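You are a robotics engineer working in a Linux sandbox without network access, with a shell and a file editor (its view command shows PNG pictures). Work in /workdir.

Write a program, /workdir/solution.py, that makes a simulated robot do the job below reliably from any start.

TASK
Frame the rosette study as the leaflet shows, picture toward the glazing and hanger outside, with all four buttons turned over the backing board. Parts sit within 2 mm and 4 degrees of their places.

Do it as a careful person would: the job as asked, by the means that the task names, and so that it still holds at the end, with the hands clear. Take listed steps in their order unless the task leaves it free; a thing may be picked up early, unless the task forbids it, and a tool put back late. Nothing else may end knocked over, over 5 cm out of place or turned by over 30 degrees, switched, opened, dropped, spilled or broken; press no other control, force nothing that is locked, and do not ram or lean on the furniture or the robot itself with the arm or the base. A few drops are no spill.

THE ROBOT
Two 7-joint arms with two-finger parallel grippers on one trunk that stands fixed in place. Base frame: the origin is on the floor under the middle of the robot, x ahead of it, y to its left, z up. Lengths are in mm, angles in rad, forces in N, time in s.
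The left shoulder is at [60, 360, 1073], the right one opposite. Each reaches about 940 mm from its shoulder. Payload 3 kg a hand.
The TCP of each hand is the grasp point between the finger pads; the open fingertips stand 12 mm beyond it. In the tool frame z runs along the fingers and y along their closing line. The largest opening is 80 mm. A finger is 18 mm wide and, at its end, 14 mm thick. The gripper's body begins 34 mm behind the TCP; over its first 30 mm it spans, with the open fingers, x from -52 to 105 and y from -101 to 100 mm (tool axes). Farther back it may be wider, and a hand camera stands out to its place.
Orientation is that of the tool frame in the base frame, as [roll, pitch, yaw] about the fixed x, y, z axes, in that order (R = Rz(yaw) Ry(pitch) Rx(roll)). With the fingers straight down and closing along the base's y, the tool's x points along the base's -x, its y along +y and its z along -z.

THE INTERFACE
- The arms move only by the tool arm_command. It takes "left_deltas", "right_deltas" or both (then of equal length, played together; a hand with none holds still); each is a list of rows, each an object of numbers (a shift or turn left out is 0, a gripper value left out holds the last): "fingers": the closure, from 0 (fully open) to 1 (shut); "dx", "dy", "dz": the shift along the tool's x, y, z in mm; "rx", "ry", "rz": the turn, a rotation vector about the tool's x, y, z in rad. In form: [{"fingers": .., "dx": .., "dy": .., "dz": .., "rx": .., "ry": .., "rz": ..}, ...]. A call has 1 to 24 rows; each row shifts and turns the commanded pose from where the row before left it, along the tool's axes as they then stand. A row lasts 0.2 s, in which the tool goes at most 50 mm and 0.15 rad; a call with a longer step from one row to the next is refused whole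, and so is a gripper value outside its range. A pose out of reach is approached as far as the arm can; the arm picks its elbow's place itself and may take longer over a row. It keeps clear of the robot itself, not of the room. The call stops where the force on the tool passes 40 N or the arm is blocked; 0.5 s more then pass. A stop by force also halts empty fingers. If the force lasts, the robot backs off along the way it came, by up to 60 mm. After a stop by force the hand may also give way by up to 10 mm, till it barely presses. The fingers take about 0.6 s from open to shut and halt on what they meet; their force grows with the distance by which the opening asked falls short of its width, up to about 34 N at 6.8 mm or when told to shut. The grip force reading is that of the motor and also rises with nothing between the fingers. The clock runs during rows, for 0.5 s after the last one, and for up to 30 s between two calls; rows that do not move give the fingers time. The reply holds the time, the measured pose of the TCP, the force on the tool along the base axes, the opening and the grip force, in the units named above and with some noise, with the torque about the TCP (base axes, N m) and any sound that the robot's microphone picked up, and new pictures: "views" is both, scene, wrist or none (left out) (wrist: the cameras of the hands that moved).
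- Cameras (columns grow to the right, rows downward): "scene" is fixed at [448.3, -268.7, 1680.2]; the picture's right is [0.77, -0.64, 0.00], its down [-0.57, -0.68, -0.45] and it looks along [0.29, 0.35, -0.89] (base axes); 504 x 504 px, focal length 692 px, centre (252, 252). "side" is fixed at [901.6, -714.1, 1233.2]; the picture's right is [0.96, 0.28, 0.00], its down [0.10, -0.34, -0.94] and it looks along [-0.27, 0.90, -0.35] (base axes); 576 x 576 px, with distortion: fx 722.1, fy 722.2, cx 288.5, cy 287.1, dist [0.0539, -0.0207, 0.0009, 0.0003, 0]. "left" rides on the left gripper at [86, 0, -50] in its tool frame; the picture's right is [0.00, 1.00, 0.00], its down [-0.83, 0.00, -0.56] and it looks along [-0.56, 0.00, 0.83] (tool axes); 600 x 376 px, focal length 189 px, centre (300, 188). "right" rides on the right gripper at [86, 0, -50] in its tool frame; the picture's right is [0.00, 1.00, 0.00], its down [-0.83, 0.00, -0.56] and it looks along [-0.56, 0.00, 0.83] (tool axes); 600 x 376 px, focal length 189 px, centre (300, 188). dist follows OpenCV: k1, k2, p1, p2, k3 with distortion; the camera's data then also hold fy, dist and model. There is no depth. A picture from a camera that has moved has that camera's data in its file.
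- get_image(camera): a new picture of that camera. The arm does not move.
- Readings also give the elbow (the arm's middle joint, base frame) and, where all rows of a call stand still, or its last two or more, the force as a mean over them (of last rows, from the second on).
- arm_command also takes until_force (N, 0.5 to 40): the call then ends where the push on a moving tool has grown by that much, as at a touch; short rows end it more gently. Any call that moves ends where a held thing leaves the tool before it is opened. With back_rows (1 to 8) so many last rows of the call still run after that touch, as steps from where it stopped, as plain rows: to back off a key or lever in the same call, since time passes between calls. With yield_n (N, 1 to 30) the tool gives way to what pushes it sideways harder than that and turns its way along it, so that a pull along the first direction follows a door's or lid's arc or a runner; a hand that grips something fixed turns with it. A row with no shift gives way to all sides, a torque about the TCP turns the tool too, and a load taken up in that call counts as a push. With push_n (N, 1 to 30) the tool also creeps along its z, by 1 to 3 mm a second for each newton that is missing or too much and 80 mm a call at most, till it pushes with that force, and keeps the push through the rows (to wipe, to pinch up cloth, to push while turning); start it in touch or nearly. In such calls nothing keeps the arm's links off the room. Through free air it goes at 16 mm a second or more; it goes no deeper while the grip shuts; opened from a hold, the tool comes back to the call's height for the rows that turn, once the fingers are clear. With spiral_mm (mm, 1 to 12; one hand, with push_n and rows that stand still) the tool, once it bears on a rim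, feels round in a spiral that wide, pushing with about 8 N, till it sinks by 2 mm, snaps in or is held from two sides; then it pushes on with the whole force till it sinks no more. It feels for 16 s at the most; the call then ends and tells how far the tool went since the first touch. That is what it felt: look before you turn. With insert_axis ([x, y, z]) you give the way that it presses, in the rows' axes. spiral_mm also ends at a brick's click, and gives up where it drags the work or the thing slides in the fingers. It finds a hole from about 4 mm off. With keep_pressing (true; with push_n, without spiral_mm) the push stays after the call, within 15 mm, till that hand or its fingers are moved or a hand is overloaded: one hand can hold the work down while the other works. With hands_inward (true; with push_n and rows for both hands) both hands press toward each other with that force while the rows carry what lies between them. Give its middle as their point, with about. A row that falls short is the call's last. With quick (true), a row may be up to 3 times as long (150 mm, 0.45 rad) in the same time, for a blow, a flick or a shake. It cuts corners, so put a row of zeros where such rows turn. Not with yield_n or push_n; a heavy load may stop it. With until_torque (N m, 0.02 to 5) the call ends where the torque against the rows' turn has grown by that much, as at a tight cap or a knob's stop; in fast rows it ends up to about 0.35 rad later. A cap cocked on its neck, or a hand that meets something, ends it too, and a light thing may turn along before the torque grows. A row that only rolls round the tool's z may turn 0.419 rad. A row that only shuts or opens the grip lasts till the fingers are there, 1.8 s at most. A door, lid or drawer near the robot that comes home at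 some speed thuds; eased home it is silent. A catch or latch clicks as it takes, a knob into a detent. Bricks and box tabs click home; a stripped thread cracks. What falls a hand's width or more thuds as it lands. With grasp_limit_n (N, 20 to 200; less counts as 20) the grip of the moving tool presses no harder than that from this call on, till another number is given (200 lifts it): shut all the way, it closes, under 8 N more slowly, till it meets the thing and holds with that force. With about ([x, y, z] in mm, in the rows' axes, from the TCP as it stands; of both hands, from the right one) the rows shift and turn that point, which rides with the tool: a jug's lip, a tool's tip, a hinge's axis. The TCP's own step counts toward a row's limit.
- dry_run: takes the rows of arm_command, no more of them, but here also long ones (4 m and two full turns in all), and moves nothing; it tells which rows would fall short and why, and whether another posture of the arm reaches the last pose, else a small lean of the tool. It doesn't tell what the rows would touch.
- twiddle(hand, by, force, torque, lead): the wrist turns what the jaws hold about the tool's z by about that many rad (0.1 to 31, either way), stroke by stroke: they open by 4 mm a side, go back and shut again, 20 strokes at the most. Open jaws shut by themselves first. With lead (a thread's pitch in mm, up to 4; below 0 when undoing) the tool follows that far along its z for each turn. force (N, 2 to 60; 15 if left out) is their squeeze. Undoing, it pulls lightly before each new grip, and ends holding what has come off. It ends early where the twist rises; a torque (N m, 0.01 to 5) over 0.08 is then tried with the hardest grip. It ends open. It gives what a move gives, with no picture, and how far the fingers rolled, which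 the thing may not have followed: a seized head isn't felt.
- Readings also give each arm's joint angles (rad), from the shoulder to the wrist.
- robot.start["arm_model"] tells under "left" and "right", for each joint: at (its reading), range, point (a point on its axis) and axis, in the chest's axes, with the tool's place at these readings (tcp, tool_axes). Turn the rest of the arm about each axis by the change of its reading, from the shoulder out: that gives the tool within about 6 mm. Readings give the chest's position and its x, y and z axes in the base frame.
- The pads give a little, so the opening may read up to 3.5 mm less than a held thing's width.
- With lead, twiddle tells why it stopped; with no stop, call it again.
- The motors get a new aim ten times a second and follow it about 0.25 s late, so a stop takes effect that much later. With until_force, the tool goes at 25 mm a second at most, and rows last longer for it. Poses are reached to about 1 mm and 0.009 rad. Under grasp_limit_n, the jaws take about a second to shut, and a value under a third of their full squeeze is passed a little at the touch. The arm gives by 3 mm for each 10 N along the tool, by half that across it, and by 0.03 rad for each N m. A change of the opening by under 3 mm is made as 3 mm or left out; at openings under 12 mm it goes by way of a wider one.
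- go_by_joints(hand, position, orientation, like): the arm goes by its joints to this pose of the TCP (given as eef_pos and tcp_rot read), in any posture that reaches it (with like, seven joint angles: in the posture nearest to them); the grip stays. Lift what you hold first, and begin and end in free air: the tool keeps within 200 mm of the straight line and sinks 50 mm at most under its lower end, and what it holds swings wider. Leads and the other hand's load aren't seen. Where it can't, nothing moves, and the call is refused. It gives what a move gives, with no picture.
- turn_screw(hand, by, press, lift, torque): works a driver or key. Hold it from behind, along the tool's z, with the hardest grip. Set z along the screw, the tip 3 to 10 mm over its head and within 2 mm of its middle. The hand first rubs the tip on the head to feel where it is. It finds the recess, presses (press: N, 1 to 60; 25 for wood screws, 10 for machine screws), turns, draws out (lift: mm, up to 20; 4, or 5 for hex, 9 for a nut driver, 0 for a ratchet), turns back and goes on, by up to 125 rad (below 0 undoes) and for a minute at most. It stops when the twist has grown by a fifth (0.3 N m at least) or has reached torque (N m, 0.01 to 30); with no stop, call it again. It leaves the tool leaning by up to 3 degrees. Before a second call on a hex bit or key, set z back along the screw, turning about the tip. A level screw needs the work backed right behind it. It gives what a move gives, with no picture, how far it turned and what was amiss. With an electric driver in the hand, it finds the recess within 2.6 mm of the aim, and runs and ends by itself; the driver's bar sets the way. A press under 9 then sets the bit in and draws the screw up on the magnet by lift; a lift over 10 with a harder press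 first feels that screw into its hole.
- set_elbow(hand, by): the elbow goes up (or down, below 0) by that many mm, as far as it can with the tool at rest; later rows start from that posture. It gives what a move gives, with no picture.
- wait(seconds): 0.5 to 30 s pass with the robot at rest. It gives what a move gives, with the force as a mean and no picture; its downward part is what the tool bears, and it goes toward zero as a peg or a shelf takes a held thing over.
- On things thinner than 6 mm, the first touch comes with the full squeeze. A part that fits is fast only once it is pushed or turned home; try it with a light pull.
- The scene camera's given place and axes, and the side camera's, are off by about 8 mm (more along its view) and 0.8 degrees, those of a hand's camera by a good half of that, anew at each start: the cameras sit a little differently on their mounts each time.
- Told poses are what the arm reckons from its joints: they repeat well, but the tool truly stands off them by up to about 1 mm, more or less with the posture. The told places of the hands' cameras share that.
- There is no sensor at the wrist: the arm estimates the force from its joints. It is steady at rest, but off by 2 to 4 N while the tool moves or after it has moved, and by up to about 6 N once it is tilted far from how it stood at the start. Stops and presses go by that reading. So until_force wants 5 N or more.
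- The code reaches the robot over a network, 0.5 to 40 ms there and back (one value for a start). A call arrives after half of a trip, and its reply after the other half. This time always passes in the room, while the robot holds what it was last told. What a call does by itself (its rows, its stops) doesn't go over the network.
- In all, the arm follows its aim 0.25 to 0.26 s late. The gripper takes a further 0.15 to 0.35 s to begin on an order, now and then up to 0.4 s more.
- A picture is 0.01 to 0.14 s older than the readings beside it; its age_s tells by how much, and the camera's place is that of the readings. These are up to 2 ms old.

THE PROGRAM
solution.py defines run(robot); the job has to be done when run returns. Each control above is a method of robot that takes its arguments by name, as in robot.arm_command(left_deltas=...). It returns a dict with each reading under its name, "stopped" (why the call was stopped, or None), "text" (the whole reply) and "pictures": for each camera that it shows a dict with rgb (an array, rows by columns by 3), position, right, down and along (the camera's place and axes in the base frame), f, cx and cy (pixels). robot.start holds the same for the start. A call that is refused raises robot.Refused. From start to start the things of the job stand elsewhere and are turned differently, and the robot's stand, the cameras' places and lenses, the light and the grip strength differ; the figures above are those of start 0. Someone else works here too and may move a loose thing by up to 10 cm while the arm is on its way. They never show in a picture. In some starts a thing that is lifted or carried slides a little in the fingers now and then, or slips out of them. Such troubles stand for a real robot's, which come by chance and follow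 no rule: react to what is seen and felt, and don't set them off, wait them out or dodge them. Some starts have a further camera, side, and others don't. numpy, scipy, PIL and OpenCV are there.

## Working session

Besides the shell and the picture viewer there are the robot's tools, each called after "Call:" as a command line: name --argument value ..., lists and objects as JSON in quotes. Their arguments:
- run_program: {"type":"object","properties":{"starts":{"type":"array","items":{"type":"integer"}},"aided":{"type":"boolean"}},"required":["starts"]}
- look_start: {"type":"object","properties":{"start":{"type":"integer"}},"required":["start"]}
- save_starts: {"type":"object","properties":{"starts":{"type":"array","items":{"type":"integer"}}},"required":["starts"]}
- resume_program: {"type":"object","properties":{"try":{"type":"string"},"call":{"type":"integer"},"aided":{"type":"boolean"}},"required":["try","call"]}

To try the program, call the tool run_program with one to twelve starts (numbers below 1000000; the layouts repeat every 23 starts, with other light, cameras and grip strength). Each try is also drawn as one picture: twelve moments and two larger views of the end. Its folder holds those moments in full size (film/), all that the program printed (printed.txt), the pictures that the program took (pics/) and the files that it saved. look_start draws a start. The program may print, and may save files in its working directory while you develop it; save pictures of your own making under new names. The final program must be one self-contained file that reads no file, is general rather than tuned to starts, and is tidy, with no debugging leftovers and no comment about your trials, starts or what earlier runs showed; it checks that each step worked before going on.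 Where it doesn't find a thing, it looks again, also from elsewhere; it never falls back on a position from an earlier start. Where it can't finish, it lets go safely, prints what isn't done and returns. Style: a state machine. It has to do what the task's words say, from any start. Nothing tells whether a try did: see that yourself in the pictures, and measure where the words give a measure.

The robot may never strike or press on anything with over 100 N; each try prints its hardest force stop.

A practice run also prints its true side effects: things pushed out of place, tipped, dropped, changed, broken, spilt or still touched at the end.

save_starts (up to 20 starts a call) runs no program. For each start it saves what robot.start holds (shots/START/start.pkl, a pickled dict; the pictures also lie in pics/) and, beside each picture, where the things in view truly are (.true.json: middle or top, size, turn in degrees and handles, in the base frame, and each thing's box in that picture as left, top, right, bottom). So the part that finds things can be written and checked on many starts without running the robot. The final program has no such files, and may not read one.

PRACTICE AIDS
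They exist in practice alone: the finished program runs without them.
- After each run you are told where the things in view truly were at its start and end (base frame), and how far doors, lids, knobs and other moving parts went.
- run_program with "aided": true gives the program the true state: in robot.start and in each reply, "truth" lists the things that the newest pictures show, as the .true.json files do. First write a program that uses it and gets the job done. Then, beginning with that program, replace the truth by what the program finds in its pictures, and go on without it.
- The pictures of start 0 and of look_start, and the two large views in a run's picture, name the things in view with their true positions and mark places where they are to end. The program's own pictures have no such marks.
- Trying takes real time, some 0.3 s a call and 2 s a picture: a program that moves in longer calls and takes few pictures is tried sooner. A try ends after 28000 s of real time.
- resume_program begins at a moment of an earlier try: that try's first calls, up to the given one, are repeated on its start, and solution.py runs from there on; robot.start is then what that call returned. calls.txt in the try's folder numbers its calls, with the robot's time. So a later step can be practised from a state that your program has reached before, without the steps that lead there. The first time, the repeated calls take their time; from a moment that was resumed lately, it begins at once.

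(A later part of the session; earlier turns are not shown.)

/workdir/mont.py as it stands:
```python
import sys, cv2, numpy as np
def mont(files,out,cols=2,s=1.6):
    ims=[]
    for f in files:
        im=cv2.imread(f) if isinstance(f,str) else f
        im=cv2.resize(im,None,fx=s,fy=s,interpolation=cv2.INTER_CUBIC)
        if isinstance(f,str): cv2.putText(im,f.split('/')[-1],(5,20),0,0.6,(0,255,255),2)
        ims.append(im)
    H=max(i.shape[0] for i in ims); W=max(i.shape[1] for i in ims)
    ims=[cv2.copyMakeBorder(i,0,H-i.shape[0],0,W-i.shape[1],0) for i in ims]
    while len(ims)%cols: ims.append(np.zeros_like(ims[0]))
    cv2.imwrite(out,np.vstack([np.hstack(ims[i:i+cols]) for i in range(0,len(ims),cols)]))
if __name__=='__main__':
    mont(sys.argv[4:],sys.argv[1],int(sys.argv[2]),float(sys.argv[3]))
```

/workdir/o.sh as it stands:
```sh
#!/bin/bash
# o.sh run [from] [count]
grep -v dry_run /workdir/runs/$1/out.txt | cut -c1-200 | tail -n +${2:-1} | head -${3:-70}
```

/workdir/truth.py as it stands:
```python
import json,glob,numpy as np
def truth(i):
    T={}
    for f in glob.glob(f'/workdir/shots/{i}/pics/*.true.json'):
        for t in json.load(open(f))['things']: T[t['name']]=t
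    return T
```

```bash
cd /workdir; cat t4.py; cat g1.py
```

```text
import pickle,time,sys,types
from dbg import *
from truth import truth
np.set_printoptions(precision=0,suppress=True,linewidth=170)
def desc(p,pl):
    c=f'{p.cost(pl.scene):.1f}'
    if isinstance(p,P.SheetPlan): return f"{p.arm.side[0]}{'+' if p.grip[0,3]>0 else '-'}g{np.degrees(np.arcsin(p.grip[1,0])):.0f}h{p.hinge//180}({c})"
    if isinstance(p,P.ButtonPlan): return f"{p.arm.side[0]}B{p.index}({c})"
    return f"DRAG {p.thing.name[-5:]} {p.arm.side[0]} {(P.spot(p.goal)-P.spot(p.thing.pose))[:2]} h{P.spot(p.handle)[:2]} t{np.degrees(np.arccos(-p.handle[2,2])):.0f}({c})"
ims=[]
for i in map(int,sys.argv[1:]):
    s=pickle.load(open(f'shots/{i}/start.pkl','rb')); rb=types.SimpleNamespace(start=s); t0=time.time()
    arms=[P.Arm(rb,h) for h in('right','left')]; sc=P.Scene()
    views=[P.View(c,s['pictures'][c],np.eye(4),arms[0].blockers(c)+arms[1].blockers(c)) for c in('scene','left','right')]
    hint=views[0].on_level(views[0].centre[None],760)[0]
    TP=true_poses(truth(i)); out=[]
    for th in sc.things:
        sc.survey(th,views,hint,450)
        if th.name in TP: out.append(f'{P.length(err(th.pose,TP[th.name])[:2]):.0f}'); th.pose=TP[th.name]
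    for v in views: sc.table.add(v,sc.solid())
    im=cv2.cvtColor(cv2.resize((128+np.sign(sc.table.evidence)*60).astype('u1'),None,fx=3,fy=3,interpolation=0),8)
    def draw(th,col):
        for b in th.placed().corners().reshape(-1,8,3): cv2.polylines(im,[cv2.convexHull(((b[:,:2]-sc.table.ORIGIN)[:,::-1]*.3+1).astype('i4'))],True,col)
    for th in sc.things: draw(th,(0,0,255))
    pl=P.Planner(sc,arms); home=sc.rack.pose; t0=time.time()
    while 1:
        n=4-len(sc.frame.sheets)
        if n: f,things=pl.sheet_plans,(sc.rack,sc.frame)
        elif (n:=len(sc.frame.open_buttons())): f,things=pl.button_plans,(sc.frame,)
        else: break
        p=pl.first_plan(f,n,things)
        if not p: out.append('FAIL'); break
        out.append(desc(p,pl)); pl.working=p.arm
        if isinstance(p,P.SheetPlan): sc.rack.sheets.remove(p.sheet); sc.frame.sheets.append(p.sheet); pl.hinge=p.hinge
        elif isinstance(p,P.ButtonPlan): sc.frame.turned[p.index]=90
        else: p.thing.pose=p.goal; draw(p.thing,(255,0,0))
    if sc.rack.pose is not home:
        p=pl.drag_plan(sc.rack,home); out.append(desc(p,pl) if p else 'NOBACK')
    print(i,*out,f'{time.time()-t0:.0f}s',flush=True); ims.append(im[::-1,::-1].copy())
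import mont; mont.mont(ims,'v/a.jpg',5,.8)
import numpy as np, sys, glob, re
import prog as P, dbg
np.set_printoptions(precision=2,suppress=True,linewidth=190)
rng=np.random.default_rng(0); A={}; B=[]; C={}
for d in glob.glob(f'runs/{sys.argv[1]}*'):
    run=d.split('/')[1]; V=dbg.load(run); pr=[int(l[1:4]) for l in open(d+'/out.txt') if 'PRESS' in l]
    for k,n in enumerate(pr):
        v=V[min(i for i in V if i>n)]; fr=v.scene.frame; v.scene.locate(fr,v)
        for sh in P.SHEETS:
            pts=P.apply(fr.pose@P.shift(z=-fr.depth()),P.grid(range(-60,61,12),(-44,44),[0])); pts=pts[v.shows(pts,fr.placed())]; C.setdefault((k,sh.colour),[]).append(v.has_colour(pts,sh.colour).mean())
    for v in V.values():
        if v.doubt>.5: continue
        sc=v.scene; TP=dbg.true_poses(v.d['truth'])
        for th in sc.things:
            if th.name not in TP: continue
            for k,p in(('stay',th.pose if P.length(dbg.err(th.pose,TP[th.name],th.symmetry))<30 else TP[th.name]),('move',P.shift(*P.turn(z=rng.uniform(0,360))[:3,0]*70)@TP[th.name])):
                _,q=P.refine(th,v,p,sc.solid(th)); A.setdefault((th.name,k),[]).append(P.agreement(th,v,q,sc.solid(th),unseen=1))
        fr=sc.frame; s,p=P.polish(fr,v,fr.pose,P.NOTHING)
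        if s>.75:
            fr.pose=fr.levelled(p); t=list(fr.turned); fr.turned=[999]*4; fr.read_buttons(v); B+=[a-b for a,b in zip(fr.turned,t) if a!=999]
for k,a in A.items(): print(k,len(a),np.percentile(a,[0,5,10,25,50,75,90]))
print('buttons',len(B),np.percentile(B,[0,1,5,50,95,99,100]))
for k in range(4): print(k,{sh.colour:(round(min(C[k,sh.colour]),2).item(),round(max(C[k,sh.colour]),2).item()) for sh in P.SHEETS})
```

View /workdir/start0/pics/000_scene.png

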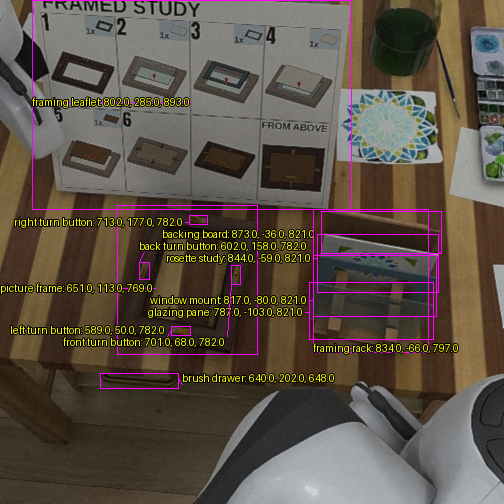

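```bash
cd /workdir && ls runs runs/012_start0 | head -80; python3 sm.py 012; cat dbg.py; cat truth.py
```

```text
runs:
003_start16
004_start16
004_start39
005_start16
006_start16
007_start39
008_start39
009_start16
010_start10
010_start19
010_start2
011_start16
011_start2
012_start0
012_start19
012_start2
012_start7
013_start0
014_start0

runs/012_start0:
calls.txt
d009.jpg
d012.jpg
d015.jpg
d018.jpg
d023.jpg
d031.jpg
d039.jpg
d046.jpg
d053.jpg
d061.jpg
d065.jpg
d072.jpg
d079.jpg
d086.jpg
d095.jpg
d098.jpg
d101.jpg
d104.jpg
d108.jpg
d116.jpg
d122.jpg
d129.jpg
d136.jpg
d144.jpg
d151.jpg
d158.jpg
d166.jpg
d174.jpg
d178.jpg
d186.jpg
d190.jpg
d198.jpg
d202.jpg
d208.jpg
d212.jpg
d220.jpg
d224.jpg
d232.jpg
film
film.png
log.pkl
out.txt
pics
printed.txt
solution.py
012_start0: [ 1.5 1.6 -0.4 0.4 0.3 -0.3]
  #18 pane r u-42 g-15 h0 T1.2 L0.9,-1.9,0.4 P10.1
  #49 DRAG framing rack right by [-19.3   5.2] h[-40.  -72.5]
  #61 mount r u-42 g-15 h0 T6.8 L0.6,-5.2,0.5 P10.1 [ 1.3 -0.8 7.1 -0.1 0.2 0.3]
  #104 study l u-42 g-30 h0 T1.3 L0.2,-2.5,0. P10.9
  #132 board l u-42 g-30 h0 T1.5 L1.,-3.5,0.3 P11.1 lB1 lB3 lB2
  #198 DRAG picture frame left by [-115.9   31.1] h[  0.4 -53. ] lB0
  #220 DRAG picture frame left by [113.5 -31.4] h[  0.5 -53. ]
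  [236   361] real 537s cpu 49s {'frame': 0.75, 'rack': 0.74, 'sheet': 0.65}
012_start19: [-1.5 0. -2.5 0.2 0.2 0. ]
  #18 pane r u-42 g0 h0 T1.1 L-0.3,-1.8,0.2 P9.9
  #50 mount r u-42 g0 h0 T1.6 L-0.4,-3.,0.1 P10.0
  #81 study r u-42 g0 h0 T0.9 L-0.3,-3.5,0.4 P10.3
  #111 board r u-42 g0 h0 T0.9 L-0.5,-4.2,0.1 P10.4 rB0 rB2 rB1
  #178 DRAG picture frame right by [-20.   0.] h[-0.3 53. ] rB3
  [207   326] real 507s cpu 38s {'frame': 0.84, 'rack': 0.79, 'sheet': 0.74}
012_start2: [ 2.7 4.2 14.1 -0.2 -0.4 0.5]
  #18 pane r u-42 g0 h0
  #23 pane r u-42 g0 h0 <aflet moved 118.2 #36> T0.6 L-0.6,-1.9,0.2 P9.8
  #57 mount r u-42 g0 h0 T1.2 L-0.2,-2.6,0.3 P9.9
  #88 study r u-42 g0 h0
  #92 study r u-42 g0 h0 T7.8 L-3.2,-1.5,3.6 T0.6 L1.3,-3.,0.5 P9.5
  #134 board r u-42 g-15 h0 T5.6 L-5.6,-1.2,2.4 T0.8 L2.5,-2.5,2. T1.8 L0.5,-4.9,0.4 P9.9 rB0 rB0 rB1 rB2 rB3
  [239   355] real 609s cpu 53s {'frame': 0.76, 'rack': 0.69, 'sheet': 0.52, 'aflet': 0.71}
012_start7: [ 3.3 3.5 14.6 0. 0.2 0.2]
  #18 pane r u-42 g0 h180 T0.6 L0.8,-1.9,0.3 P10.7
  #48 mount r u-42 g0 h180 T2.0 L1.1,-2.4,0.3 P10.5
  #78 study r u-42 g0 h180 T2.1 L0.7,-2.4,0.3 P10.8 [ 0.5 0.7 -7.7 -0.2 -0.3 0.4]
  #123 board l u-42 g-30 h180 T1.5 L0.3,-5.1,0.1 P10.6 lB0 lB2 lB1 lB3 lB3
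  [215   327] real 502s cpu 50s {'frame': 0.75, 'rack': 0.75, 'sheet': 0.61}
import numpy as np, cv2
import prog as P
def canvas(view,s=2,gain=1.5):
    return cv2.resize(np.clip(view.rgb[...,::-1]*gain,0,255).astype('u1'),None,fx=s,fy=s,interpolation=cv2.INTER_CUBIC)
def dots(im,px,col,s,r=1):
    for u in (px+.5)*s-.5:
        if abs(u).max()<1e4: cv2.circle(im,tuple(np.round(u*16).astype(int)),int(r*16),col,-1,cv2.LINE_AA,4)
def draw_thing(im,view,thing,pose,s=2,others=P.NOTHING):
    tr=P.trace_thing(thing,view,pose,others); h=tr.hits(P.inverse(view.pose)@pose,1.8)>.7; px=view.project(P.apply(pose,tr.points))
    dots(im,px[h],(0,255,0),s); dots(im,px[~h],(0,0,255),s)
def true_poses(T):
    o={}
    t=T.get('picture frame')
    if t: o['picture frame']=P.shift(*t['centre'][:2],778)@P.turn(z=t['yaw'])
    t=T.get('framing rack')
    if t: o['framing rack']=P.shift(*t['centre'][:2],760)@P.turn(z=t['yaw'])
    else:
        t=T.get('backing board')
        if t: o['framing rack']=P.shift(*t['centre'][:2],760)@P.turn(z=t['yaw'])@P.shift(y=-49.4)
    t=T.get('framing leaflet')
    if t: o['leaflet']=P.shift(*t['centre'][:2],760)@P.turn(z=t['yaw'])@P.shift(y=-96.5)
    return o
def err(pose,true,sym=360):
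    d=P.inverse(true)@pose; return np.r_[P.spot(d),(P.heading(d[:,0])+sym/2)%sym-sym/2]
def draw_sheet(im,view,sheet,pose,s=2):
    lines=sheet.edges(P.apply(P.inverse(pose),P.spot(view.pose))); tr=P.Trace(view,pose,lines,np.zeros(len(lines),bool),P.NOTHING,3)
    h=tr.hits(P.inverse(view.pose)@pose,1.8)>.8; px=view.project(P.apply(pose,tr.points))
    dots(im,px[h],(255,255,0),s); dots(im,px[~h],(255,0,255),s)
def load(run):
    import pickle,glob
    o={}
    for b in pickle.load(open(glob.glob(f'/workdir/runs/{run}*/log.pkl')[0],'rb')):
        d=pickle.loads(b); t=d['told']
        v=P.View(d['cam'],dict(rgb=d['rgb'],position=t[:3,3],right=t[:3,0],down=t[:3,1],along=t[:3,2],f=d['focal'],cx=d['centre'][0]+.5,cy=d['centre'][1]+.5),None if np.allclose(t,d['pose']) else P.inverse(t)@d['pose'],P.Boxes(**d['blockers']))
        v.d=d; v.no=d['no']; sc=v.scene=P.Scene()
        for th,p in zip(sc.things,d['things']): th.pose=p
        sc.frame.sheets=list(P.SHEETS[:d['framed']]); sc.rack.sheets=list(P.SHEETS[4-d['racked']:]); sc.frame.turned=d['turned']
        o[d['no']]=v
    return o
import json,glob,numpy as np
def truth(i):
    T={}
    for f in glob.glob(f'/workdir/shots/{i}/pics/*.true.json'):
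        for t in json.load(open(f))['things']: T[t['name']]=t
    return T
```

View /workdir/runs/012_start2/film.png

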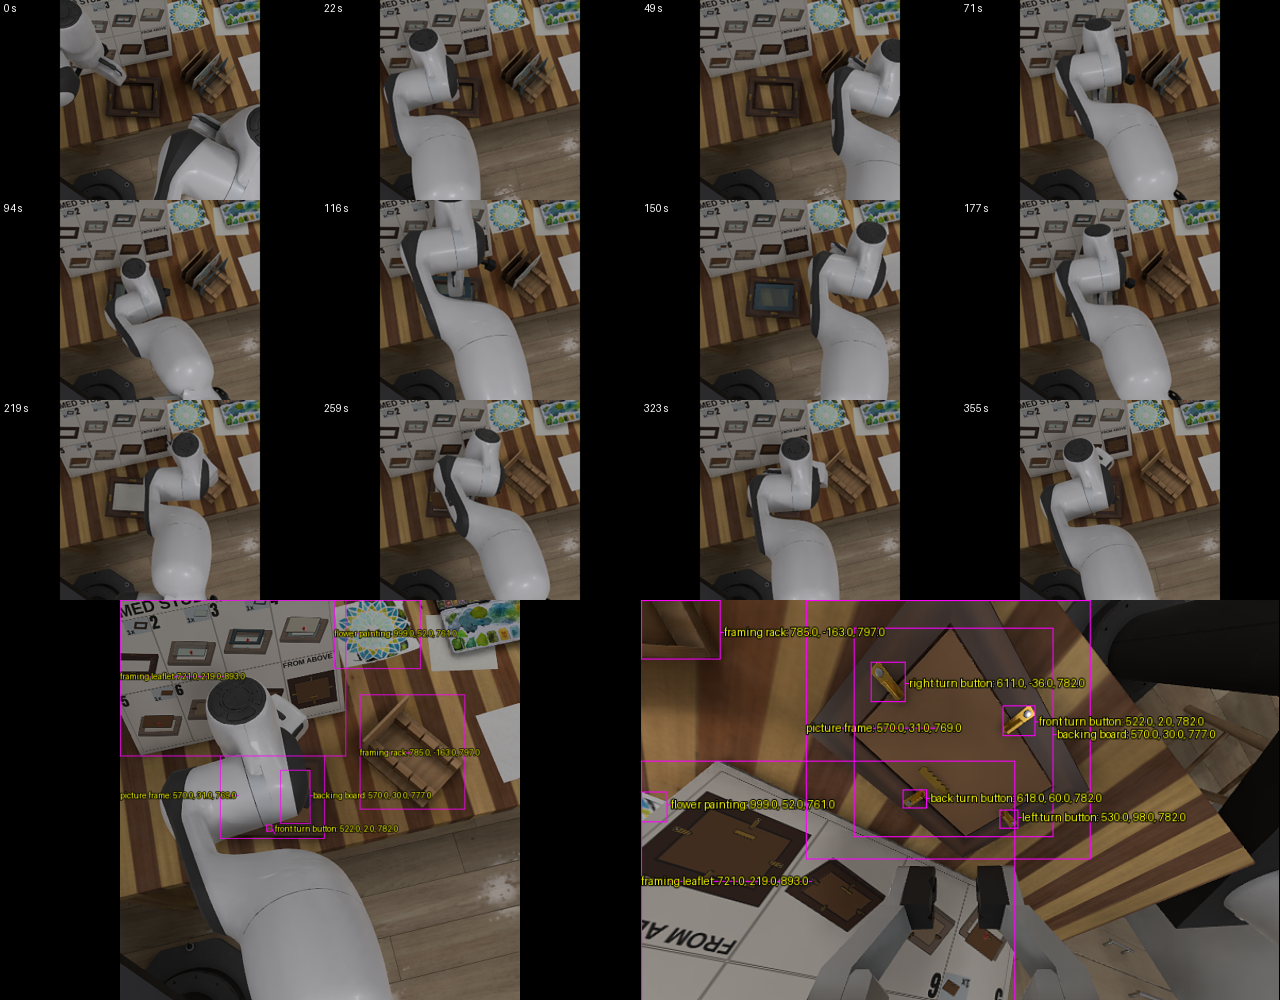

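```bash
cd /workdir && ./o.sh 012_start2 1 130; cat runs/012_start2/printed.txt | head -30
```

```text
[  0     0] SURVEY 
[  3     0]   survey picture frame True ('err', array([ -5.9, -13.5,   0. ,   0.3]))
[  3     0]   survey framing rack True ('err', array([-9.5, -2.5,  0. ,  0.6]))
[  3     0]   survey leaflet True ('err', array([16.9, 26. ,  0. , -0.6]))
[  3     0] CALIBRATE 
[  9    22]   see frame 0.90 moved 11.1 err [-8.5 -7.8  8.9  0.2]
[ 12    26]   see frame 0.90 moved 16.7 err [  4.9 -11.1   8.6   0.2]
[ 15    29]   see frame 0.94 moved 16.9 err [12.   1.4  8.5  0.2]
[ 18    32]   see frame 0.87 moved 17.6 err [ 2.6 12.3  9.4  0.2]
[ 18    32]   mounting [ 2.7  4.2 14.1 -0.2 -0.4  0.5] [0.86, 0.89, 0.93, 0.86] [572.2  39.5 778. ] true [572.0, 40.0, 769.0] yaw -60.0 tilt 0 z [760.0, 778.0]
[ 18    32]   survey framing rack False 
[ 18    32]   survey leaflet True ('err', array([ 7.7,  3.6,  0. , -0.4]))
[ 18    32] PICK glazing pane right u-42 g0 h0
[ 23    46]   see  rack 0.77 moved 12.4 err [ 2.4 -1.2 -0.2  0.3]
[ 23    46] PICK glazing pane right u-42 g0 h0
[ 27    50]   see  rack 0.77 moved 1.1 err [ 1.6 -1.1  0.   0.2]
[ 27    50]   sheet 0.74 at [ 775.2 -221.7  820.9] true [774.0, -221.0, 821.0] yaw -11.0 tilt 93 z [768.0, 874.0]
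[ 32    59] CARRY 
[ 36    65]   see frame 0.87 moved 0.6 err [ 0.2  0.4  0.  -0.4]
[ 36    65]   see aflet 0.71 moved 118.2 err [-110.1    5.2    0.    -0.1]
[ 36    65] CARRY 
[ 39    68]   see frame 0.87 moved 0.8 err [ 1.   0.3 -0.  -0.4]
[ 39    68] STAND 
[ 43    76]   touch short 0.6 False [3.2, -0.1, 4.4]
[ 47    79]   see frame 0.86 moved 0.5 err [ 1.3  0.3 -0.  -0.4]
[ 47    79]   sheet 0.84 at [558.3  30.  807.4] true [557.0, 30.0, 807.0] yaw 120.0 tilt 48 z [767.0, 848.0]
[ 47    79]   leaning [-0.6 -1.9  0.2]
[ 47    79] LOWER 
[ 50    87] PRESS 
[ 54    89]   see frame 0.88 moved 3.1 err [0.8 0.5 0.  0.1]
[ 56    94]   touch short 9.8 True [1.0, -0.4, 1.4]
[ 57    95] PICK window mount right u-42 g0 h0
[ 61   102]   see  rack 0.74 moved 0.8 err [ 1.1 -0.5 -0.   0.1]
[ 61   102]   sheet 0.76 at [ 782.3 -184.9  820.8] true [781.0, -184.0, 821.0] yaw -11.0 tilt 95 z [768.0, 874.0]
[ 64   108]   trim left [ 0.5  1.1 -0.   0.3 -0.1  0.1]
[ 66   111] CARRY 
[ 70   117]   see frame 0.84 moved 0.6 err [ 1.2  0.5 -0.   0. ]
[ 70   117] STAND 
[ 74   125]   touch short 1.2 False [2.9, -2.2, 3.1]
[ 78   129]   see frame 0.89 moved 0.9 err [1.8 0.7 0.  0.2]
[ 78   129]   sheet 0.70 at [557.3  29.4 809.6] true [556.0, 30.0, 810.0] yaw 119.0 tilt 48 z [769.0, 850.0]
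[ 78   129]   leaning [-0.2 -2.6  0.3]
[ 78   129] LOWER 
[ 81   137] PRESS 
[ 85   139]   see frame 0.88 moved 1.4 err [ 0.2  0.4 -0.   0. ]
[ 87   143]   touch short 9.9 True [0.0, 0.2, 1.7]
[ 88   145] PICK rosette study right u-42 g0 h0
[ 92   151]   see  rack 0.69 moved 0.9 err [ 2.  -0.9 -0.  -0.2]
[ 92   151] PICK rosette study right u-42 g0 h0
[ 96   154]   see  rack 0.69 moved 0.3 err [ 1.9 -0.7 -0.  -0.2]
[ 96   154]   sheet 0.80 at [ 788.3 -153.5  821. ] true [787.0, -153.0, 821.0] yaw -11.0 tilt 90 z [768.0, 874.0]
[101   163] CARRY 
[105   169]   see frame 0.88 moved 1.2 err [ 1.1  0.9 -0.  -0.1]
[105   169] STAND 
[109   176]   touch short 7.8 True [0.8, 0.2, 2.3]
[113   180]   see frame 0.81 moved 0.3 err [ 1.  1. -0.  0.]
[113   180]   sheet 0.71 at [558.   27.9 814.2] true [557.0, 28.0, 814.0] yaw 119.0 tilt 47 z [772.0, 856.0]
[113   180]   leaning [-3.2 -1.5  3.6]
[119   187]   trim left [-0.1 -0.3  0.8  0.  -0.2  0.3]
[120   188]   touch short 0.6 False [2.2, -1.5, 2.3]
[124   191]   see frame 0.83 moved 1.0 err [ 1.7  1.1 -0.  -0.1]
[124   191]   sheet 0.77 at [556.5  31.2 811.9] true [555.0, 31.0, 812.0] yaw 118.0 tilt 48 z [772.0, 852.0]
[124   191]   leaning [ 1.3 -3.   0.5]
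[124   191] LOWER 
[127   201] PRESS 
[131   203]   see frame 0.80 moved 2.7 err [ 0.8  0.7  0.  -0.6]
[133   208]   touch short 9.5 True [1.9, -0.3, 0.6]
[134   209] PICK backing board right u-42 g-15 h0
[138   215]   see  rack 0.81 moved 0.6 err [ 1.4  0.2 -0.  -0.4]
[138   215]   sheet 0.52 at [ 798.5 -117.4  821. ] true [794.0, -117.0, 821.0] yaw -11.0 tilt 90 z [768.0, 874.0]
[141   221]   trim left [ 0.2  0.2  0.7  0.2 -0.3 -0.2]
[143   224] CARRY 
[147   230]   see frame 0.84 moved 0.9 err [ 1.5  1.1  0.  -0.7]
[147   230] STAND 
[151   238]   touch short 5.6 True [1.9, -0.1, 1.1]
[155   242]   see frame 0.84 moved 0.4 err [ 1.6  0.8 -0.  -0.6]
[155   242]   sheet 0.86 at [557.   24.1 815.1] true [555.0, 24.0, 816.0] yaw 117.0 tilt 46 z [774.0, 858.0]
[155   242]   leaning [-5.6 -1.2  2.4]
[160   248]   touch short 0.8 False [1.9, -2.0, 2.5]
[164   252]   see frame 0.87 moved 0.1 err [ 1.6  0.7 -0.  -0.6]
[164   252]   sheet 0.70 at [553.4  30.5 816. ] true [553.0, 30.0, 815.0] yaw 118.0 tilt 48 z [774.0, 856.0]
[164   252]   leaning [ 2.5 -2.5  2. ]
[171   260]   touch short 1.8 False [2.0, 0.9, 4.4]
[175   264]   see frame 0.88 moved 3.9 err [ 1.8  0.3 -0.   0.3]
[175   264]   sheet 0.79 at [557.3  27.1 814.5] true [555.0, 26.0, 815.0] yaw 118.0 tilt 48 z [774.0, 857.0]
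[175   264]   leaning [ 0.5 -4.9  0.4]
[175   264] LOWER 
[178   274] PRESS 
[182   276]   see frame 0.78 moved 1.7 err [ 1.2  0.6  0.  -0. ]
[184   280]   touch short 9.9 True [1.6, -0.9, 2.7]
[185   282] BUTTON right B0
[189   287]   see frame 0.80 moved 0.3 err [ 1.1  0.7 -0.  -0.1]
[189   287]   see aflet 0.90 moved 17.4 err [ 8.2  5.4  0.  -0.3]
[189   287] BUTTON right B0
[191   288]   see frame 0.80 moved 0.1 err [ 1.1  0.7 -0.  -0.1]
[199   301]   see frame 0.88 moved 2.7 err [ 0.9  0.  -0.  -0. ]
[199   301]   turned [89.8  0.   0.   0. ] [0.0, 0.0, 89.3, 0.0]
[199   301] BUTTON right B1
[203   303]   see frame 0.89 moved 0.7 err [ 0.8  0.7 -0.  -0. ]
[206   308]   trim left [-0.9 -0.3 -0.3  0.1 -0.1 -0.2]
[211   316]   see frame 0.92 moved 1.3 err [1.  0.4 0.  0.1]
[211   316]   turned [89.8 89.6  0.   0. ] [0.0, 0.0, 89.3, 89.5]
[211   316] BUTTON right B2
[216   323]   see frame 0.92 moved 0.4 err [ 0.7  0.6 -0.   0.1]
[224   336]   see frame 0.89 moved 2.2 err [ 1.4  0.8  0.  -0.5]
[224   336]   turned [89.8 89.6 89.8  0. ] [89.3, 0.0, 89.3, 89.5]
[224   336] BUTTON right B3
[228   338]   see frame 0.76 moved 0.9 err [ 1.1  0.  -0.  -0.6]
[235   350]   see frame 0.89 moved 5.6 err [0.9 0.7 0.  0.2]
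[235   350]   turned [89.8 89.6 89.8 88.3] [89.3, 88.1, 89.3, 89.5]
[235   350] INSPECT 
[238   355] FINISH 
[239   355] real 609s cpu 53s
```

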